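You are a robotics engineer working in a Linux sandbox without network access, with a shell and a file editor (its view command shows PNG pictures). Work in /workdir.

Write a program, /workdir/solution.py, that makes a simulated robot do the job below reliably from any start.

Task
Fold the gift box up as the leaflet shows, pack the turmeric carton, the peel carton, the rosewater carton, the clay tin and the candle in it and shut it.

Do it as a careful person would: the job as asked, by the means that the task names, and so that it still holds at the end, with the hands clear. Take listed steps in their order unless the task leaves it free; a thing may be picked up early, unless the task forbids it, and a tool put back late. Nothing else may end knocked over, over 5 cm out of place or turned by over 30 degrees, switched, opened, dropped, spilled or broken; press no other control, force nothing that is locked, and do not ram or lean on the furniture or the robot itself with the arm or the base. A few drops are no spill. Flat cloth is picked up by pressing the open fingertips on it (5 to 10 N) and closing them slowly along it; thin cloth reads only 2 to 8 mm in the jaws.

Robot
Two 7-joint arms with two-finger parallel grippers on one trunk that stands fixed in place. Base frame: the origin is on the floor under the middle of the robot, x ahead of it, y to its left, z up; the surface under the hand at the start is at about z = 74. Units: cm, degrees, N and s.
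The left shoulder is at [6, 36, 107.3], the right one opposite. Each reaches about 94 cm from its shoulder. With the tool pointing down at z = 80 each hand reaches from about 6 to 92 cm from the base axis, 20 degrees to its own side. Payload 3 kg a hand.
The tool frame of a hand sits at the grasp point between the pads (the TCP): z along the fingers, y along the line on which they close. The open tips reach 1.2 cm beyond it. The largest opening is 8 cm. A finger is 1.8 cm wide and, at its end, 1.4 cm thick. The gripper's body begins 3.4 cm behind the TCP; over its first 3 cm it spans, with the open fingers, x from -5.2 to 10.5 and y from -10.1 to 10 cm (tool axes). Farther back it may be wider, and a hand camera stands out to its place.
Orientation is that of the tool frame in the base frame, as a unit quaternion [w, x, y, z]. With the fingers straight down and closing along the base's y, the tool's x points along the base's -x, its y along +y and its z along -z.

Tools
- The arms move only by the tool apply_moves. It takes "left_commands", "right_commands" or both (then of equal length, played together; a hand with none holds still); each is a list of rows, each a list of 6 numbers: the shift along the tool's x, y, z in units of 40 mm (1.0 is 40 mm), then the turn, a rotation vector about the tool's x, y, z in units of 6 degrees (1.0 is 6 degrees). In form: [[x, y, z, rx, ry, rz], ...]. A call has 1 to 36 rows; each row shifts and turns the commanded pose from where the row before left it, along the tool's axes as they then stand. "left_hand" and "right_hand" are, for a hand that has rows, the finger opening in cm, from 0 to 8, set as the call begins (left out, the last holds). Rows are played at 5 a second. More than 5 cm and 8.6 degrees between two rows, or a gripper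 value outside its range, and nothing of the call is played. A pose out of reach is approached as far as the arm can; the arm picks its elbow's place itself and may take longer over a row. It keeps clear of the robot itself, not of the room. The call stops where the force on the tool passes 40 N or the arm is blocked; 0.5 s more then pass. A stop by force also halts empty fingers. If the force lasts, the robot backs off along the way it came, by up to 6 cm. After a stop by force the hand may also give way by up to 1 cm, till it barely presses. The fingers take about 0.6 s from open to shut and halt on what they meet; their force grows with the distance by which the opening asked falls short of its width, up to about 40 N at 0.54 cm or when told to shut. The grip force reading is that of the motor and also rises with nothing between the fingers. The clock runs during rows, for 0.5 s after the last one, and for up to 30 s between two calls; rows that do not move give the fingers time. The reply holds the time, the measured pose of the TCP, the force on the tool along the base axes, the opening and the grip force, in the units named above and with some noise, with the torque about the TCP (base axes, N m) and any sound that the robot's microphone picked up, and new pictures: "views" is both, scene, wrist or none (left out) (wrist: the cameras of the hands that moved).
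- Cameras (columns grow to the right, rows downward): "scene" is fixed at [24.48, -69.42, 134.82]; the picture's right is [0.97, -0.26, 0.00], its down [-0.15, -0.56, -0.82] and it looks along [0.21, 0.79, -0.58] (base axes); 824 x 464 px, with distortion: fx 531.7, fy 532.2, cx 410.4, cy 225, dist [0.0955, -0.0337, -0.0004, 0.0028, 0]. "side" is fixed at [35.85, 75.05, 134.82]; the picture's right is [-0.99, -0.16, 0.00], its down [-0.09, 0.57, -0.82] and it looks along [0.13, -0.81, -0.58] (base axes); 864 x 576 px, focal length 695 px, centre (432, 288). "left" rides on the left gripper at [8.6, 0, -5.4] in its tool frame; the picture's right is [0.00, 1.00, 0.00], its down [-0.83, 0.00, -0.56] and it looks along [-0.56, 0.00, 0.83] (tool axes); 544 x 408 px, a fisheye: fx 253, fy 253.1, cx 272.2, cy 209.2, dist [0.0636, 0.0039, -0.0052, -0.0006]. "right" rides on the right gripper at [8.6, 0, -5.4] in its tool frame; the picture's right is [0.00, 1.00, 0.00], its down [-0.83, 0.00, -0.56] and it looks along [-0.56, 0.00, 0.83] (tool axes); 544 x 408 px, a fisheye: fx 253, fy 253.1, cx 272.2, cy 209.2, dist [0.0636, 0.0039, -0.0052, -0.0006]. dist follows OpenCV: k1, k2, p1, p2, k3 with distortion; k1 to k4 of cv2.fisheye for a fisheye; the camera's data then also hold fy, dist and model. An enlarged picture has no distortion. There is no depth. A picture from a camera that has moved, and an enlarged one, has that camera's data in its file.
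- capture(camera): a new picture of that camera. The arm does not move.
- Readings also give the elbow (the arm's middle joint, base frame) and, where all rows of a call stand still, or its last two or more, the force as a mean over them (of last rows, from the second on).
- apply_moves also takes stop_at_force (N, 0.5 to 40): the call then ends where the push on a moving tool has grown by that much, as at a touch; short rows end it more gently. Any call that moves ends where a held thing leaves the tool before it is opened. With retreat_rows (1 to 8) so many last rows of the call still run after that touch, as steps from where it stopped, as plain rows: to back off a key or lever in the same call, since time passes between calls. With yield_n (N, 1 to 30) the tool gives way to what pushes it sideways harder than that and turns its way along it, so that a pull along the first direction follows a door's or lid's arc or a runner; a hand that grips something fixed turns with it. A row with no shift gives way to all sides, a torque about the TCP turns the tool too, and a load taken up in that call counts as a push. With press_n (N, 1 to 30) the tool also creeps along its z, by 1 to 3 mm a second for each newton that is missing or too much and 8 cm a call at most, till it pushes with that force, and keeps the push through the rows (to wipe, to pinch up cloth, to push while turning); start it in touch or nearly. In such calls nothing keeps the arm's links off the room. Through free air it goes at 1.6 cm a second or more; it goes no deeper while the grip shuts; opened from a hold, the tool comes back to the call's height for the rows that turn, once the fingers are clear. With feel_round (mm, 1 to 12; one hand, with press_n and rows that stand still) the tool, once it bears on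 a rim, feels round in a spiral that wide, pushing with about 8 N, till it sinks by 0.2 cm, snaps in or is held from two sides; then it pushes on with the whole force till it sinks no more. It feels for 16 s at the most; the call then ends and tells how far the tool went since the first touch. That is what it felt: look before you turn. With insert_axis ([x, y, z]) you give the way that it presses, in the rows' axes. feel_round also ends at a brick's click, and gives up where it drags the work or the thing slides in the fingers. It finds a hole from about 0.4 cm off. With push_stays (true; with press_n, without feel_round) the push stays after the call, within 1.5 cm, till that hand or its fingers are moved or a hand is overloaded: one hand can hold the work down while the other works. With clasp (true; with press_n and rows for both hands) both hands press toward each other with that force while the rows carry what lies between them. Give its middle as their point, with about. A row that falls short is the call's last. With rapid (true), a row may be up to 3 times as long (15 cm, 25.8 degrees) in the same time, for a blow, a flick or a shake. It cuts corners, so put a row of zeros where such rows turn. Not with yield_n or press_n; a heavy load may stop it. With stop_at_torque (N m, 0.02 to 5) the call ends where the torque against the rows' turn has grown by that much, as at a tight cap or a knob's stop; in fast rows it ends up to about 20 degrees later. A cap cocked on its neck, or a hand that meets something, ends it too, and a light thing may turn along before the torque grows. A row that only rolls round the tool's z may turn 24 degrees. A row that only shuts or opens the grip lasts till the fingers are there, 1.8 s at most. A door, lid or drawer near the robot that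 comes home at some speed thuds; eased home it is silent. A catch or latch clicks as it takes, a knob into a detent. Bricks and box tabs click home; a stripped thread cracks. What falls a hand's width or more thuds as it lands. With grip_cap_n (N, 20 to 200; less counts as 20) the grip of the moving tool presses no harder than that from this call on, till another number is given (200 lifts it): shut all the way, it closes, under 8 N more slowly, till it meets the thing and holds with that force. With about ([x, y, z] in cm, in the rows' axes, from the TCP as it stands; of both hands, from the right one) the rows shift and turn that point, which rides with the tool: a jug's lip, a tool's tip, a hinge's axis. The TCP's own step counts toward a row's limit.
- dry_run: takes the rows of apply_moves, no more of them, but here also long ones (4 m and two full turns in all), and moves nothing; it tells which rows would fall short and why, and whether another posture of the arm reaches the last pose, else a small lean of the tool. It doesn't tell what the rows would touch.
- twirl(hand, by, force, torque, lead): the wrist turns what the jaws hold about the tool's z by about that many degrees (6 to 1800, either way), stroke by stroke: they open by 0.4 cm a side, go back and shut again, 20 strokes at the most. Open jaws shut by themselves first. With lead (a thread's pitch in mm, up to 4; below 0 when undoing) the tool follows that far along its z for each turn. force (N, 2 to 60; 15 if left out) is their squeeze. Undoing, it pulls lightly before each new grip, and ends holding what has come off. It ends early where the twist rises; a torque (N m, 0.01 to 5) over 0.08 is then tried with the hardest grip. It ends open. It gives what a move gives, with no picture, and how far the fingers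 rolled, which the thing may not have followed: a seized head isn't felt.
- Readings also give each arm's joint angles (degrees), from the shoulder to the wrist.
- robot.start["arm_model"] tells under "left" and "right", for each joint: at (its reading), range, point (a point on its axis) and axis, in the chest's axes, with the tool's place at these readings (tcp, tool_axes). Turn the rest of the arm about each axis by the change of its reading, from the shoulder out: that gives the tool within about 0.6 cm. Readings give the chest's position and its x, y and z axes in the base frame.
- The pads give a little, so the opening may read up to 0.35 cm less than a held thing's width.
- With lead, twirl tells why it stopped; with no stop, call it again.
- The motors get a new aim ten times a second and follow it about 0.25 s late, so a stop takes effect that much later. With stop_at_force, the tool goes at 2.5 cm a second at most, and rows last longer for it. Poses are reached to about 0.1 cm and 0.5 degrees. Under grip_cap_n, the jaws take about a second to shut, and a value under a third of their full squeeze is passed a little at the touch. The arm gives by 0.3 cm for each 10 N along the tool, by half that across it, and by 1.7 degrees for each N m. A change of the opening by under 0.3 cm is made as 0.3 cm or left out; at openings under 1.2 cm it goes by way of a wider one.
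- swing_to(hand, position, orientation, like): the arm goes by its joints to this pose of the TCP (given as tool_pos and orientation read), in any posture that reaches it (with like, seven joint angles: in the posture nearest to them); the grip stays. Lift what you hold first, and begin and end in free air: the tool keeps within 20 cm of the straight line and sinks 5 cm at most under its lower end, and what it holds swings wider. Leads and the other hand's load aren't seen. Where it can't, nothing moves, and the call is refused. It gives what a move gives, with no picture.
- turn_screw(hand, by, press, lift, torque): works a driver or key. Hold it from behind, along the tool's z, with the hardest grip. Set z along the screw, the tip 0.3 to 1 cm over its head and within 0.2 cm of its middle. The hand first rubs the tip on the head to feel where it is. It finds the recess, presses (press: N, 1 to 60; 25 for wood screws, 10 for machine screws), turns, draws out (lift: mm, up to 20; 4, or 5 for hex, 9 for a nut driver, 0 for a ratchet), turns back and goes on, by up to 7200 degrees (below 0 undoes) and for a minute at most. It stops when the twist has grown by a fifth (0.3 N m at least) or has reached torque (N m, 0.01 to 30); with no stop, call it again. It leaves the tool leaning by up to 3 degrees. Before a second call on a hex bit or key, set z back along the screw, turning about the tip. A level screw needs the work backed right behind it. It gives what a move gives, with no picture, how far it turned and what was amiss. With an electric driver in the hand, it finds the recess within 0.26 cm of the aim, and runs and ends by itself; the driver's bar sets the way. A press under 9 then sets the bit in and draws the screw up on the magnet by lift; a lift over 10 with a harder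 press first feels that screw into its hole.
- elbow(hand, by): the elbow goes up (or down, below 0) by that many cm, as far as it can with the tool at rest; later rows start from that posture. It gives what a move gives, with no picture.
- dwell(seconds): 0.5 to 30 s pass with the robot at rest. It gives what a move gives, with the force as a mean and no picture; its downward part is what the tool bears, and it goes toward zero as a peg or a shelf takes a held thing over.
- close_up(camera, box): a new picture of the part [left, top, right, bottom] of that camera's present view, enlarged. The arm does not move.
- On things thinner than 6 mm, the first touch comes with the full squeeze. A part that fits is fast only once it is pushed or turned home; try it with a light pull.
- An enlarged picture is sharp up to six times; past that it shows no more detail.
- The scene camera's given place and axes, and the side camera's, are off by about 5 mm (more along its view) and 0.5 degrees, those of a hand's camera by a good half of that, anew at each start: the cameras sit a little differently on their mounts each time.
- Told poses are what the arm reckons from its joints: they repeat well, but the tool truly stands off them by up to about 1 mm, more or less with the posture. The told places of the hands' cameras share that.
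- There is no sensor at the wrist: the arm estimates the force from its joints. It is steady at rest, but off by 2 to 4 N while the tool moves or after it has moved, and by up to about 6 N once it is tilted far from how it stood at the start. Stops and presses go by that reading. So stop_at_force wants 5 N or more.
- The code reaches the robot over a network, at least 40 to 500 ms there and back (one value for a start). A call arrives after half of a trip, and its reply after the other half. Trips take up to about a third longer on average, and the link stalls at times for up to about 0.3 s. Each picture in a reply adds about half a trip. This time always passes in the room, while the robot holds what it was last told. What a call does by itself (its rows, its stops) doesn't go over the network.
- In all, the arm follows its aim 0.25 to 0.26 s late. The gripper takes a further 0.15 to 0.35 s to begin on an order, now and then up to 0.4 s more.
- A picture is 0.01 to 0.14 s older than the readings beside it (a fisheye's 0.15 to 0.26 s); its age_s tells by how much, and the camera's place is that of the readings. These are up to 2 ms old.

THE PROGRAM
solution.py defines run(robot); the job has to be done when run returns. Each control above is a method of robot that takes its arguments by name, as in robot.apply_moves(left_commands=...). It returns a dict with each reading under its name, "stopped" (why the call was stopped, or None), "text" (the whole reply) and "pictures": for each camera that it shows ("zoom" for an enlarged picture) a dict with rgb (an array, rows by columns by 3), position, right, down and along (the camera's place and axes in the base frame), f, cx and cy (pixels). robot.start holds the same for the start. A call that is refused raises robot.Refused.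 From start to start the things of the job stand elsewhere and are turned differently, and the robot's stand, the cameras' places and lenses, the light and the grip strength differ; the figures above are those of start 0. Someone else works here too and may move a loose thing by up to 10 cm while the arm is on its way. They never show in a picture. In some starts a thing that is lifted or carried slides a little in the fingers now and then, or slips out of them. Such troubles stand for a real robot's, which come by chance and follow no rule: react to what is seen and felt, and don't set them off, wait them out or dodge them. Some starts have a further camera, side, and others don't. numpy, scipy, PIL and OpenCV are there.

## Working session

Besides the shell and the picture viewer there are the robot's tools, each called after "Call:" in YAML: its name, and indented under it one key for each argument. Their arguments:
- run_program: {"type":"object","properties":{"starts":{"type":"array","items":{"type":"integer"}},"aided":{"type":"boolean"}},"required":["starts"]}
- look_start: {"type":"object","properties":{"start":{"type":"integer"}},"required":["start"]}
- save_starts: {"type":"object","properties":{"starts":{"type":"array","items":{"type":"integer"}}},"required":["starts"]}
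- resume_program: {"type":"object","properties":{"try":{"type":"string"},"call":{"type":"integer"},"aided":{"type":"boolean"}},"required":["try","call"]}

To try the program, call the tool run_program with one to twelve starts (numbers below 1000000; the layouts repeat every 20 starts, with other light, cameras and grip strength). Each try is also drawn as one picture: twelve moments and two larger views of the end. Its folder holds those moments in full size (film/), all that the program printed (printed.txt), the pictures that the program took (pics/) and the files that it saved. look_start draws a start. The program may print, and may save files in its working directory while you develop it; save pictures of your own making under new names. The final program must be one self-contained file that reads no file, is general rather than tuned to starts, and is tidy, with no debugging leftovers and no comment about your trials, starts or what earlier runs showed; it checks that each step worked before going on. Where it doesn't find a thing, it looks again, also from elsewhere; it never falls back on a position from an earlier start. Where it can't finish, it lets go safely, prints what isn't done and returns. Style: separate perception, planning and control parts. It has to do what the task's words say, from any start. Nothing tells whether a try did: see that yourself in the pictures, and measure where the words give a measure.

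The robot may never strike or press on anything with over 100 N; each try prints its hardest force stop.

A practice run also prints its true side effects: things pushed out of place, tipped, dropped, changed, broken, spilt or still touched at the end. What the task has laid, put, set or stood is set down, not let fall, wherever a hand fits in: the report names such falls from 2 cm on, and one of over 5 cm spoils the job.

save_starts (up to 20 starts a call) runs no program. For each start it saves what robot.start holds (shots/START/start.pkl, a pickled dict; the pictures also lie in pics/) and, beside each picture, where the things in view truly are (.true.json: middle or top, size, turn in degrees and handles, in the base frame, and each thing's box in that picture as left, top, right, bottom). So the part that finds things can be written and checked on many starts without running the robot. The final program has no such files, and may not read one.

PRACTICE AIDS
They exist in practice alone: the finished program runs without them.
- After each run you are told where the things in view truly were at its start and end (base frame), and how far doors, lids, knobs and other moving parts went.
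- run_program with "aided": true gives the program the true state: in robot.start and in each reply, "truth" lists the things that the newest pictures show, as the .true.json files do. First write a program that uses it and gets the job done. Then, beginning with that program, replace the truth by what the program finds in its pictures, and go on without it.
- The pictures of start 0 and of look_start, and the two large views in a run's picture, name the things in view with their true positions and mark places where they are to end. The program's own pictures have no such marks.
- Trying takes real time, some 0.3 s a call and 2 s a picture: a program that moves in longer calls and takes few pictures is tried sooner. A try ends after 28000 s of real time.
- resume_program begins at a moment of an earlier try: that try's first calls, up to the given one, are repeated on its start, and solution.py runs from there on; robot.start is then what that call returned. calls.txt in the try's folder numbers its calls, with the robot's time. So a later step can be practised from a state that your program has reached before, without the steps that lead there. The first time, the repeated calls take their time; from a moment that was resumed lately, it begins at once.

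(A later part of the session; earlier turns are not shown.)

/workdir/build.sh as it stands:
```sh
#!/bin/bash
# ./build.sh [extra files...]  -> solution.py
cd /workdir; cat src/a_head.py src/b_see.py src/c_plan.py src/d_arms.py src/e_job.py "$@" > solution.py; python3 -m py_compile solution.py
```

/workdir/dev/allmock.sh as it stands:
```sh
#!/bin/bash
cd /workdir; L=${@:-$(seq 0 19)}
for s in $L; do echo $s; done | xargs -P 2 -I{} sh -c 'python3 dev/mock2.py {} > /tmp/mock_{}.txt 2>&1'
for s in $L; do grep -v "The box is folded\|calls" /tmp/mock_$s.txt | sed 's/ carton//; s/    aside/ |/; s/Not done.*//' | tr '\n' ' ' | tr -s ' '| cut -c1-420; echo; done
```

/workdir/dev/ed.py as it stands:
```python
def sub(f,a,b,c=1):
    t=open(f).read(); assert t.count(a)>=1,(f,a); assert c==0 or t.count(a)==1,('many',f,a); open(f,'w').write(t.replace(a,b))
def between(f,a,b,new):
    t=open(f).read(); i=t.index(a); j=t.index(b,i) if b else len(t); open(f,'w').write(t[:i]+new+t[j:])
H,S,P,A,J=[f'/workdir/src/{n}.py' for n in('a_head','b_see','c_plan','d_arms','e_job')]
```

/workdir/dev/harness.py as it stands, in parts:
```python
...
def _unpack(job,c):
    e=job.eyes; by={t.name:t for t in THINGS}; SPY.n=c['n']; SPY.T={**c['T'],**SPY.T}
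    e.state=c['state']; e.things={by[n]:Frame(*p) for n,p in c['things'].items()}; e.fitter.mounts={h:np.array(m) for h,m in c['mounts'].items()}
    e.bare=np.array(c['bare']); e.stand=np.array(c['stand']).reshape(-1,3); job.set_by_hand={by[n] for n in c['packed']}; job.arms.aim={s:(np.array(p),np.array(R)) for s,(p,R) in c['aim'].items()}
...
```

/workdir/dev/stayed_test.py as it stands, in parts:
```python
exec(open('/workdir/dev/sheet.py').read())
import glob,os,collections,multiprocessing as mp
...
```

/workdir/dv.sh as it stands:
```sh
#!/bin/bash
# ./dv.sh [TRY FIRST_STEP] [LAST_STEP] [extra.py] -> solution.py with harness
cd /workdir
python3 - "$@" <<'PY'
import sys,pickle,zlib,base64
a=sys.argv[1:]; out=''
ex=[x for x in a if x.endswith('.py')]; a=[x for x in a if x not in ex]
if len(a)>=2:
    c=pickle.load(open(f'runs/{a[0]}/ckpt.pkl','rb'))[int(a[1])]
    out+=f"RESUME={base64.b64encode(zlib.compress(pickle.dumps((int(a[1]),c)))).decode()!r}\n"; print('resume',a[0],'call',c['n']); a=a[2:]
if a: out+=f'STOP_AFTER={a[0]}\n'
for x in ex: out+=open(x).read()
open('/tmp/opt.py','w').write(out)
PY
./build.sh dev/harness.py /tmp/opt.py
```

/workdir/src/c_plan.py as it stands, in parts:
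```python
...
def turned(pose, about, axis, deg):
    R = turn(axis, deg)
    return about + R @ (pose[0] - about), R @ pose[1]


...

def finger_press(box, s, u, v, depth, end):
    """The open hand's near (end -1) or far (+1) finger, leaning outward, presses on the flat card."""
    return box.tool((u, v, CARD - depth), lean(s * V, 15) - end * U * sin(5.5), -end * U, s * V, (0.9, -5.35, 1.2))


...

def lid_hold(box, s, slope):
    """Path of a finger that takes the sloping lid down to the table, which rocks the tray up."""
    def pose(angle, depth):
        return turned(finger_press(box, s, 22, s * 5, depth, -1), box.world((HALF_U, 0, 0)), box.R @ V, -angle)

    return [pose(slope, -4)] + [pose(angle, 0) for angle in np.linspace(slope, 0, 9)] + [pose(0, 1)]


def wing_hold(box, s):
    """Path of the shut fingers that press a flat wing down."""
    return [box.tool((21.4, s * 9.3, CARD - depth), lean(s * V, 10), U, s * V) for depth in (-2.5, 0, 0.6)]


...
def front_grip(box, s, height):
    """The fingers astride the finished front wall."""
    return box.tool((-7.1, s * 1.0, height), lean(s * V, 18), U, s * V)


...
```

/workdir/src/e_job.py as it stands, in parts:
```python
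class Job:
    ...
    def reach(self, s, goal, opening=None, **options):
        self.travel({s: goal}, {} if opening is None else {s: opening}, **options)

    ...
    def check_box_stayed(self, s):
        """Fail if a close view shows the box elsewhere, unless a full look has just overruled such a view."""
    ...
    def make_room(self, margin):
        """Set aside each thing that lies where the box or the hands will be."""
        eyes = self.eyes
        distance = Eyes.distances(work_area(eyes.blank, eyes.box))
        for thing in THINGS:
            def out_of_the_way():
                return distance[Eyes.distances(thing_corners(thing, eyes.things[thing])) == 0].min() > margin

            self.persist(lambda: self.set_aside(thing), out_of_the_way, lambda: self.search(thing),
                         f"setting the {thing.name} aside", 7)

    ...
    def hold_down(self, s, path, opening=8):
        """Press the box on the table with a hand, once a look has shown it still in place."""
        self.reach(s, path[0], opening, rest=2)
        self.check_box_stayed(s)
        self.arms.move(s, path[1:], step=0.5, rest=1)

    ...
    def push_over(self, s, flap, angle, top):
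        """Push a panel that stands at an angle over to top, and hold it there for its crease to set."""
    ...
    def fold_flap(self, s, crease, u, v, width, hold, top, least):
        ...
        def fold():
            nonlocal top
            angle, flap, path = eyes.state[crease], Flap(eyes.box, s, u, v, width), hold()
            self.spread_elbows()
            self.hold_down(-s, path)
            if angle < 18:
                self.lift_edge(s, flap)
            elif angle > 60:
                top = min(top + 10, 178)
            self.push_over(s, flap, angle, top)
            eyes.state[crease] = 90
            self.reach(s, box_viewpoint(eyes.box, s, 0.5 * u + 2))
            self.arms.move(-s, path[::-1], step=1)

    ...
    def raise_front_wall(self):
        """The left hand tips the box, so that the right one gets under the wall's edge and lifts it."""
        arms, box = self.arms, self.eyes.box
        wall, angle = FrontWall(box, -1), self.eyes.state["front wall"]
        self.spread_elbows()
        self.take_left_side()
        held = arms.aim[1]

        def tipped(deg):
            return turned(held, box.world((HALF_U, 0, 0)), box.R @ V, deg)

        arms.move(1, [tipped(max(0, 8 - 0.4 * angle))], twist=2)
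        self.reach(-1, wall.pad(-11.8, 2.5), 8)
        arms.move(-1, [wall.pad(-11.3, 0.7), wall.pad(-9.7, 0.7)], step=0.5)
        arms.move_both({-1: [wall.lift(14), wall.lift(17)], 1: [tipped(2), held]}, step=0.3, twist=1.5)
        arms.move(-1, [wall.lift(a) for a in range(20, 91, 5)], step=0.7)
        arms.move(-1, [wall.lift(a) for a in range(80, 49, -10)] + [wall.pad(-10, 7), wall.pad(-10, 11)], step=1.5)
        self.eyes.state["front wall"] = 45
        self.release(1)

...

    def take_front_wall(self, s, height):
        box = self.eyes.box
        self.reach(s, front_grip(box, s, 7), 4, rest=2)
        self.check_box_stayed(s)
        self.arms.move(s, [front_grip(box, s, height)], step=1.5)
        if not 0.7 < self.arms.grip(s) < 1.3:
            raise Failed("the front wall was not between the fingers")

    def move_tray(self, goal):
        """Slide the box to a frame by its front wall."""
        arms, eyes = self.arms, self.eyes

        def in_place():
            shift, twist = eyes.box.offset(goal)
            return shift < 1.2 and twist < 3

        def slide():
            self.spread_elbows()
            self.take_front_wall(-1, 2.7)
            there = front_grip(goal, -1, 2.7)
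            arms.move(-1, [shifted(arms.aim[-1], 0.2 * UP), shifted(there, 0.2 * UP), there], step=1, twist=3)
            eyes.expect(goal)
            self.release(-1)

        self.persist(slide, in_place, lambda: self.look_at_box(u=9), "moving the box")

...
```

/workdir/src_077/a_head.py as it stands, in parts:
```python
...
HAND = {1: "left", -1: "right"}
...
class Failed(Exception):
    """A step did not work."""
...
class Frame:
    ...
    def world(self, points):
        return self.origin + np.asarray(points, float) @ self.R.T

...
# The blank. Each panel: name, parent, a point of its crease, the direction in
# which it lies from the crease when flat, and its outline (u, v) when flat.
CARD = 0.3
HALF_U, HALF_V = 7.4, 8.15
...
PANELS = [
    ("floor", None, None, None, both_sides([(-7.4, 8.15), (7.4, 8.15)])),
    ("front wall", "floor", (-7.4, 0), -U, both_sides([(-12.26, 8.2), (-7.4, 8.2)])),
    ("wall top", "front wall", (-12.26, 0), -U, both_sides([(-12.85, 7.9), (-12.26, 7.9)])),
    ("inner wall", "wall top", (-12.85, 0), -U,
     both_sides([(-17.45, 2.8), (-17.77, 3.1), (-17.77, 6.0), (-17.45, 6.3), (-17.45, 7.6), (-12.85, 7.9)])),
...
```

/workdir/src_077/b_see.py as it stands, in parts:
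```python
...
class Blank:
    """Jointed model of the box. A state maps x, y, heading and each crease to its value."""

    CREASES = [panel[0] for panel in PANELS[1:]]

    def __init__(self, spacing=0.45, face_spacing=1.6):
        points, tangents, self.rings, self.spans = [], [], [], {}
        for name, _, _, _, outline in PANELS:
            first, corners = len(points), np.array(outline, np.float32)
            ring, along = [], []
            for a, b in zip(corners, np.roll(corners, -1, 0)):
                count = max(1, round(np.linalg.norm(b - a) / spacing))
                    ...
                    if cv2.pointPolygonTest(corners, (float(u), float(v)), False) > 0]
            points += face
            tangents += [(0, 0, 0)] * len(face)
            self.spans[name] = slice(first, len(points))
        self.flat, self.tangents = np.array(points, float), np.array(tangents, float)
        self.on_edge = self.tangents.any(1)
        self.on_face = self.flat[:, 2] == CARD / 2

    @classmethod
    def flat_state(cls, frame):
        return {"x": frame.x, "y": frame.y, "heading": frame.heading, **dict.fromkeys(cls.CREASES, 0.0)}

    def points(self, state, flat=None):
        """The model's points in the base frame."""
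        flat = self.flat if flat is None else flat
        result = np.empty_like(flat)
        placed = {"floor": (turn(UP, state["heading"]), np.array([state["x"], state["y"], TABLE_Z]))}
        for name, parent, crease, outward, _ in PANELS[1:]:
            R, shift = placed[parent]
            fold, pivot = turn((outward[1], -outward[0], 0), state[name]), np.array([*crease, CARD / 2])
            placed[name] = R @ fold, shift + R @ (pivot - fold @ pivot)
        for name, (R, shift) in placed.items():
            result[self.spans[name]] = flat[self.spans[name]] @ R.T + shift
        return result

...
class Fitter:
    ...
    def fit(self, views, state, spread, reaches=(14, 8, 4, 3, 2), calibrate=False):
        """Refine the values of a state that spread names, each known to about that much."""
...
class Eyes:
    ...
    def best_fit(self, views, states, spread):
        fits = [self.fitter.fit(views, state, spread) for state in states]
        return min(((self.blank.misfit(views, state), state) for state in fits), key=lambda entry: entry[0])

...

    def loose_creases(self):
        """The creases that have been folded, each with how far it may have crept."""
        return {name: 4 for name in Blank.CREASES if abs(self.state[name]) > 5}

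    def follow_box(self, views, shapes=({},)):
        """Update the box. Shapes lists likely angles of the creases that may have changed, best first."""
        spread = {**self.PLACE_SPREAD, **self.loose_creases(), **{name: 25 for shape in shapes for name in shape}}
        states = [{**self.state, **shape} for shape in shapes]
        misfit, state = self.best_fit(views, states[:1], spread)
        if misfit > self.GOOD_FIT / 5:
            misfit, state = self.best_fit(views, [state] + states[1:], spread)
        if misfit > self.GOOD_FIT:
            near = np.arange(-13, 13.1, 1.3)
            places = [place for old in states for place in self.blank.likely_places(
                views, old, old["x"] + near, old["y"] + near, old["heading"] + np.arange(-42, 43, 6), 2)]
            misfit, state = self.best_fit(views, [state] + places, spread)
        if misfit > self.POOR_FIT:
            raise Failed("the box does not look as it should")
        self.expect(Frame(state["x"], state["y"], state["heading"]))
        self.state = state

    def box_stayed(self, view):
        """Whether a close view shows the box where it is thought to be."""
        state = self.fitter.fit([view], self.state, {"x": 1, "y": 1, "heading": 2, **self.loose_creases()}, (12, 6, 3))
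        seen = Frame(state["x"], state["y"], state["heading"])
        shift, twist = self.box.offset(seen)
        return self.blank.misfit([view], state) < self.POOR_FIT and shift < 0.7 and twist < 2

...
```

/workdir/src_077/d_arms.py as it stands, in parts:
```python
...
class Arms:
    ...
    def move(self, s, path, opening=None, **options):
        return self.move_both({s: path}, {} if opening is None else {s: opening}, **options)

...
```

```bash
cd /workdir && cat > /tmp/e.py <<'EOF'
import sys; sys.path.insert(0,'/workdir/dev')
from ed import *
sub(H,'''("floor", None, None, None, both''','''("floor", "table", (7.4, 0), -U, both''')
sub(H,'''# which it lies from the crease when flat, and its outline (u, v) when flat.
''','''# which it lies from the crease when flat, and its outline (u, v) when flat. The
# floor's angle is that by which the whole box is rocked back toward its lid.
''')
sub(S,'CREASES = [panel[0] for panel in PANELS[1:]]','CREASES = [panel[0] for panel in PANELS]')
sub(S,'''        placed = {"floor": (turn''','''        placed = {"table": (turn''')
sub(S,'''        for name, parent, crease, outward, _ in PANELS[1:]:''','''        for name, parent, crease, outward, _ in PANELS:''')
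sub(S,'''            placed[name] = R @ fold, shift + R @ (pivot - fold @ pivot)
        for name, (R, shift) in placed.items():
            result[self.spans[name]] = flat[self.spans[name]] @ R.T + shift
''','''            R, shift = placed[name] = R @ fold, shift + R @ (pivot - fold @ pivot)
            result[self.spans[name]] = flat[self.spans[name]] @ R.T + shift
''')
sub(S,'''        fits = [self.fitter.fit(views, state, spread) for state in states]''','''        fits = [self.fitter.fit(views, state, {**Blank.loose_creases(state), **spread}) for state in states]''')
between(S,'    def loose_creases(self):','    def follow_box','')
sub(S,'''    def points(self, state, flat=None):''','''    @classmethod
    def loose_creases(cls, state):
        """The creases that have been folded, each with how far it may have crept."""
        return {name: 4 for name in cls.CREASES if abs(state[name]) > 5}

    def points(self, state, flat=None):''')
sub(S,'''        spread = {**self.PLACE_SPREAD, **self.loose_creases(), **{name: 25 for shape in shapes for name in shape}}
        states = [{**self.state, **shape} for shape in shapes]
''','''        spread = {**self.PLACE_SPREAD, **{name: 25 for shape in shapes for name in shape}}
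        states = [{**self.state, **shape} for shape in shapes]
        states += [{**state, "floor": 0 if state["floor"] else state["back wall"]}  # it can rest on its lid, too
                   for state in states if 15 < state["back wall"] < 50]
''')
sub(S,'''        state = self.fitter.fit([view], self.state, {"x": 1, "y": 1, "heading": 2, **self.loose_creases()}, (12, 6, 3))
''','''        spread = {"x": 1, "y": 1, "heading": 2, **Blank.loose_creases(self.state)}
        state = self.fitter.fit([view], self.state, spread, (12, 6, 3))
''')
between(P,'def lid_hold','def wing_hold','''def lid_hold(box, s, slope):
    """Path of a finger that takes the sloping lid down to the table, so that the box rests on it."""
    def pose(angle, depth):
        return rocked(box, finger_press(box, s, 22, s * 5, depth, -1), -angle)

    return [pose(slope, -4)] + [pose(angle, 0) for angle in np.linspace(slope, 0, 9)] + [pose(0, 1)]


''')
sub(P,'''def finger_press(''','''def rocked(box, pose, angle):
    """A pose that has gone along as the box was rocked back about its floor's rear edge."""
    return turned(pose, box.world((HALF_U, 0, 0)), box.R @ V, angle)


def finger_press(''')
sub(J,'''        held = arms.aim[1]

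        def tipped(deg):
            return turned(held, box.world((HALF_U, 0, 0)), box.R @ V, deg)

        arms.move(1, [tipped(max(0, 8 - 0.4 * angle))], twist=2)''','''        held = arms.aim[1]
        arms.move(1, [rocked(box, held, max(0, 8 - 0.4 * angle))], twist=2)''')
sub(J,'''1: [tipped(2), held]}''','''1: [rocked(box, held, 2), held]}''')
between(J,'    def take_front_wall','    def move_tray','''    def take_front_wall(self, s, height):
        """Grip the front wall and, if the box rests on its lid, bring the tray down by it."""
        arms, box, angle = self.arms, self.eyes.box, self.eyes.state["floor"]
        grip = front_grip(box, s, height)
        self.reach(s, rocked(box, front_grip(box, s, 7), angle), 4, rest=2)
        self.check_box_stayed(s)
        arms.move(s, [rocked(box, grip, angle)], step=1.5)
        if not 0.7 < arms.grip(s) < 1.3:
            raise Failed("the front wall was not between the fingers")
        if angle:
            arms.move(s, [rocked(box, grip, a) for a in np.linspace(angle, 0, 12)], step=1)
            self.eyes.state["floor"] = 0

''')
sub(J,'''            return shift < 1.2 and twist < 3
''','''            return shift < 1.2 and twist < 3 and not eyes.state["floor"]
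''')
sub(J,'''            self.hold_down(-s, path)
''','''            self.hold_down(-s, path)
            eyes.state["floor"] = eyes.state["back wall"]  # the lid lies flat now
''')
sub(J,'''        eyes = self.eyes
        for s in HAND:
            def hold():
                return lid_hold(eyes.box, -s, eyes.state["back wall"] + 0.65 * eyes.state["lid"])
''','''        eyes = self.eyes
        for s in HAND:
            def hold():
                return lid_hold(eyes.box, -s, eyes.state["back wall"] - eyes.state["floor"] + 0.65 * eyes.state["lid"])
''')
EOF
python3 /tmp/e.py; sed -i "s/    e.state=c\['state'\];/    e.state=c['state'] and {'floor':0,**c['state']};/" dev/harness.py; dev/allmock.sh 6 17; ./dv.sh 077_start37 7 15
```

```text
start 6 | turmeric 29 17 -> 50 19 | peel 64 6 -> 64 19 

start 17 | turmeric 26 17 -> 42 28 | clay tin 44 -16 -> 44 -22 TIGHT pick:1473<holding<set_aside left [ 20. -4. 3. 167. -40. 39. -24.] | peel 32 30 -> 40 30 

resume 077_start37 call 222
```

Call:
resume_program:
  try: "077_start37"
  call: 222
  aided: true

```text
start 37: the program ran to its end; ended at 999 s after 193 calls; force stops 0; side effects: none; picture: runs/078_start37/film.png
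truly, at the start (base frame, cm): gift box middle [43.4, 4.7, 74.1], turned -124.0 degrees; turmeric carton middle [26.0, 17.1, 74.9], turned -137.0 degrees; gift box inside top [43.5, 4.6, 74.3], turned -124.0 degrees; peel carton middle [32.1, 30.0, 74.9], turned 98.0 degrees; rosewater carton middle [58.2, 23.2, 74.9], turned 151.0 degrees; clay tin middle [44.2, -16.4, 74.8], turned 165.0 degrees; candle middle [59.4, -25.9, 74.8], turned 177.0 degrees; gift box right lid wing middle [54.0, -14.1, 74.1], turned to 0.0 degrees (shut 90.0, open 0.0); gift box lid flap middle [66.4, -11.1, 74.1], turned to 0.0 degrees (shut 90.0, open 0.0); gift box lid middle [59.1, -6.1, 74.1], turned to 0.0 degrees (shut 90.0, open 0.0); gift box right back ear middle [45.5, -9.5, 74.1], turned to 0.0 degrees (shut 90.0, open 0.0); gift box back wall middle [51.5, -0.9, 74.1], turned to -0.0 degrees (shut 90.0, open 0.0); gift box left lid wing middle [64.8, 1.5, 74.1], turned to 0.0 degrees (shut 90.0, open 0.0); dish lid middle [52.5, 53.5, 75.4], turned -90.0 degrees; loofah pad middle [42.5, 50.5, 74.5], turned -90.0 degrees; box leaflet middle [86.9, 0.0, 87.3], turned -90.0 degrees
truly, at the end (base frame, cm): clay tin middle [41.2, 0.3, 75.1], turned 97.0 degrees; candle middle [48.4, -2.0, 75.1], turned 112.0 degrees; gift box left lid wing middle [47.8, 9.3, 77.3], turned to 91.8 degrees (shut 90.0, open 0.0); gift box left side middle [47.7, 9.9, 76.6], turned to 89.4 degrees (shut 90.0, open 0.0); gift box right back ear middle [50.2, -5.3, 76.6], turned to 89.4 degrees (shut 90.0, open 0.0); gift box right lid wing middle [43.1, -5.2, 77.3], turned to 92.9 degrees (shut 90.0, open 0.0); gift box right side middle [42.6, -5.7, 76.6], turned to 89.1 degrees (shut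 90.0, open 0.0); gift box lid middle [45.8, 1.9, 79.1], turned to 91.2 degrees (shut 90.0, open 0.0); gift box wall top middle [38.4, 4.3, 79.0], turned to 87.2 degrees (shut 90.0, open 0.0); gift box back wall middle [52.3, -0.2, 76.6], turned to 87.2 degrees (shut 90.0, open 0.0); gift box lid flap middle [39.2, 4.0, 77.4], turned to 88.1 degrees (shut 90.0, open 0.0); gift box inner wall middle [38.7, 4.2, 76.6], turned to 92.0 degrees (shut 90.0, open 0.0); gift box front wall middle [38.1, 4.4, 76.6], turned to 89.4 degrees (shut 90.0, open 0.0); loofah pad middle [42.5, 50.5, 74.5], turned -90.0 degrees; box leaflet middle [86.9, 0.0, 87.3], turned -90.0 degrees; dish lid middle [52.5, 53.5, 75.4], turned -90.0 degrees
truly, parts that move: gift box right lid wing turns from 90 (shut) to 0 (open) degrees: 0 at the start, 0 to 159.4 on the way, 92.9 at the end; gift box lid flap turns from 90 (shut) to 0 (open) degrees: 0 at the start, 0 to 104.5 on the way, 88.1 at the end; gift box lid turns from 90 (shut) to 0 (open) degrees: 0 at the start, -0.9 to 91.2 on the way, 91.2 at the end; gift box right back ear turns from 90 (shut) to 0 (open) degrees: 0 at the start, 0 to 89.4 on the way, 89.4 at the end; gift box back wall turns from 90 (shut) to 0 (open) degrees: -0 at the start, -0.1 to 90.5 on the way, 87.2 at the end; gift box left lid wing turns from 90 (shut) to 0 (open) degrees: 0 at the start, 0 to 157.3 on the way, 91.8 at the end; gift box left back ear turns from 90 (shut) to 0 (open) degrees: 84.7 at the start, 84.5 to 89.4 on the way, 89.4 at the end; gift box left side turns from 90 (shut) to 0 (open) degrees: 89.4 at the start, 89.4 to 89.5 on the way, 89.4 at the end
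  [316] let go: the peel carton has been moved
The box is folded, packed and shut.
calls 415 time None
```

```bash
cd /workdir && R=$(ls -d runs/078*); echo $R; awk '/^== 7/{f=1} /^== 9/{exit} f' $R/log.txt | grep -v "lift_edge\|push_over" | cut -c1-230 | head -45; grep SEE $R/log.txt | tail -2
```

```text
runs/078_start37
== 7 fold the wings (after call 222)
[223 546s] hold_down:1575<fold_flap R t(19.68 -4.43 16.46) e(-0.04 -0.08 0.01) F(-1 -0 1) o7.96 | f=57 rbe=86 bw=39 lfe=90 ls=89 fw=89 wt=88 iw=91 lbe=85 rs=89 rfe=90
   STAYED True 0.0s misfit 0.0116
[225 554s] hold_down:1577<fold_flap R t(26.14 -4.43 2.66) e(-0.01 -0.10 -0.05) F(-3 -2 1) o7.96 | box(36.0 -1.0 77.6)y-6t28 bw=33
[226 556s] hold_down:1577<fold_flap R t(25.97 -4.40 0.80) e(-0.01 -0.13 0.78) F(-3 -4 19) o7.96 | box(36.3 -1.1 78.2)y-6t33
[244 616s] fold_flap:1628<fold_wings L t(9.68 15.82 21.85) e(0.02 0.12 0.02) F(-1 -0 -0) o0.0 |
[245 621s] fold_flap:1628<fold_wings R t(18.43 -4.30 16.48) e(0.04 -0.10 0.04) F(-2 -1 2) o7.96 |
[246 625s] look_at_box:1326<fold_flap L t(9.69 15.82 21.85) e(0.03 0.12 0.02) F(-1 0 1) o7.99 R t(13.02 -15.71 21.88) e(0.07 -0.09 0.05) F(-0 0 2) o7.96 |
   SEE 0.1s box(35.1 -1.2 -5.6) err(-1.18 -0.09)0.4 misfit 0.0015 f=33/56 fw=90/89 wt=85/88 iw=98/91 bw=33/33 f=60/56 ls=93/89 lfe=87/90 lbe=86/85 lw=97/93 rs=92/89 rfe=86/90 rbe=89/85
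[249 626s] swivel:1273<spread_elbows L t(9.61 15.73 21.86) e(-0.05 0.02 0.03) F(-1 1 -0) o7.99 |
[250 628s] swivel:1273<spread_elbows R t(12.92 -15.61 21.80) e(-0.03 0.00 -0.03) F(-1 -1 2) o7.96 |
[251 631s] hold_down:1575<fold_flap L t(26.07 4.43 5.06) e(-0.02 0.07 -0.06) F(0 -0 0) o7.99 |
   STAYED True 0.0s misfit 0.0000
[253 636s] hold_down:1577<fold_flap L t(26.09 4.36 0.80) e(-0.00 0.00 0.78) F(-3 2 17) o7.99 |
[272 698s] fold_flap:1628<fold_wings R t(13.01 -15.99 21.84) e(-0.04 -0.01 0.01) F(-1 -1 1) o0.0 |
[273 701s] fold_flap:1628<fold_wings L t(26.07 4.22 5.13) e(-0.04 0.06 0.01) F(-0 0 -2) o7.99 |
[274 704s] look_at_box:1326<fold_flap L t(9.78 15.49 21.81) e(-0.07 0.02 -0.02) F(1 -0 -1) o7.99 R t(13.14 -15.91 21.80) e(0.00 -0.05 -0.03) F(-1 -1 2) o7.99 |
   SEE 0.1s box(35.1 -1.0 -5.8) err(-1.21 -0.14)0.2 misfit 0.0023 f=33/56 fw=90/89 wt=85/88 iw=98/91 bw=33/33 f=60/56 ls=93/89 lfe=87/90 lbe=85/85 lw=98/93 rs=91/89 rfe=86/90 rbe=88/85 rw=99/94
== 8 set the box ready for packing (after call 276)
[277 708s] take_front_wall:1754<move_tray R t(-2.12 -1.14 13.75) e(0.04 0.01 -0.01) F(-2 0 2) o4.01 |
   STAYED True 0.0s misfit 0.0001
[279 710s] take_front_wall:1756<move_tray R t(-4.48 -1.19 10.13) e(0.02 -0.03 -0.02) F(-1 0 0) o4.01 |
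[280 713s] take_front_wall:1757<move_tray R t(-4.66 -1.21 10.15) e(0.04 -0.04 0.00) F(-1 0 1) o0.95 | box(36.5 -1.0 78.1)y-6t33 iw=92
[281 716s] take_front_wall:1760<move_tray R t(-7.18 -1.17 2.74) e(0.02 -0.02 0.04) F(0 -2 6) o0.95 | box(35.2 -0.9 74.1)y-6t0
[282 719s] move_tray:1779 R t(-7.08 -1.24 2.74) e(0.06 -0.02 0.04) F(-0 -2 4) o0.95 | box(45.1 2.2 74.1)y-18t0
[283 721s] release:1737<move_tray R t(-6.98 -2.92 7.85) e(0.09 0.03 -0.12) F(-1 -2 1) o3.47 |
[284 724s] look_at_box:1326<move_tray L t(4.04 14.76 21.78) e(-0.06 0.00 -0.05) F(0 -1 -1) o7.99 R t(13.86 -15.25 21.73) e(0.03 -0.05 -0.10) F(-3 -2 2) o7.96 | lid=-1
   SEE 0.1s box(45.1 2.0 -17.7) err(0.06 -0.16)0.3 misfit 0.0008 f=0/56 fw=90/89 wt=85/87 iw=98/92 bw=33/34 f=59/56 ls=92/89 lfe=87/90 lbe=85/84 lw=99/93 rs=90/89 rfe=86/90 rbe=88/85 rw=98/94
   SEE 0.1s box(45.1 2.1 -17.6) err(0.05 -0.01)0.4 misfit 0.0005 f=0/56 fw=90/89 wt=86/87 iw=98/92 bw=33/34 f=59/56 ls=93/89 lfe=87/90 lbe=86/84 lw=98/93 rs=92/89 rfe=86/90 rbe=87/85 rw=98/94
   SEE 0.1s box(45.1 2.0 -17.6) err(-0.01 -0.12)0.4 misfit 0.0000 f=0/88 fw=90/89 wt=86/87 iw=98/92 bw=87/87 lid=91/91 f=88/88 ls=92/89 lfe=87/90 lbe=85/89 lw=98/92 rs=91/89 rfe=86/90 rbe=87/89 rw=98/93
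```

```bash
cd /workdir && cp -r src src_078 && ./dv.sh && cat > dev/digest.sh <<'EOF'
#!/bin/bash
# dev/digest.sh RUNPREFIX : short digest of harness runs
for d in /workdir/runs/$1*; do echo "-- $(basename $d) $(tail -2 $d/printed.txt | tr '\n' ' ' | cut -c1-200)"; grep "let go" $d/printed.txt | cut -c1-170
 echo "   pushes: $(grep -c 'push_over.*dwell\|push_over.* R t.* L t\|push_over.* L t.* R t' $d/log.txt) stayed-false: $(grep -c 'STAYED False' $d/log.txt) maxmisfit: $(grep -o 'misfit [0-9.]*' $d/log.txt | sort -k2 -n | tail -1)"
 awk '/^== 7/{f=1} /^== 8/{exit} f' $d/log.txt | grep SEE | sed 's/.*misfit/   misfit/' | grep -o "misfit [0-9.]*\| f=[-0-9/]*\| bw=[0-9/]*\| [lr]w=[-0-9/]*" | tr -d '\n'; echo
 grep SEE $d/log.txt | tail -1 | sed 's/.*misfit/   end/'; done
EOF
chmod +x dev/digest.sh
```

```text
(no output)
```

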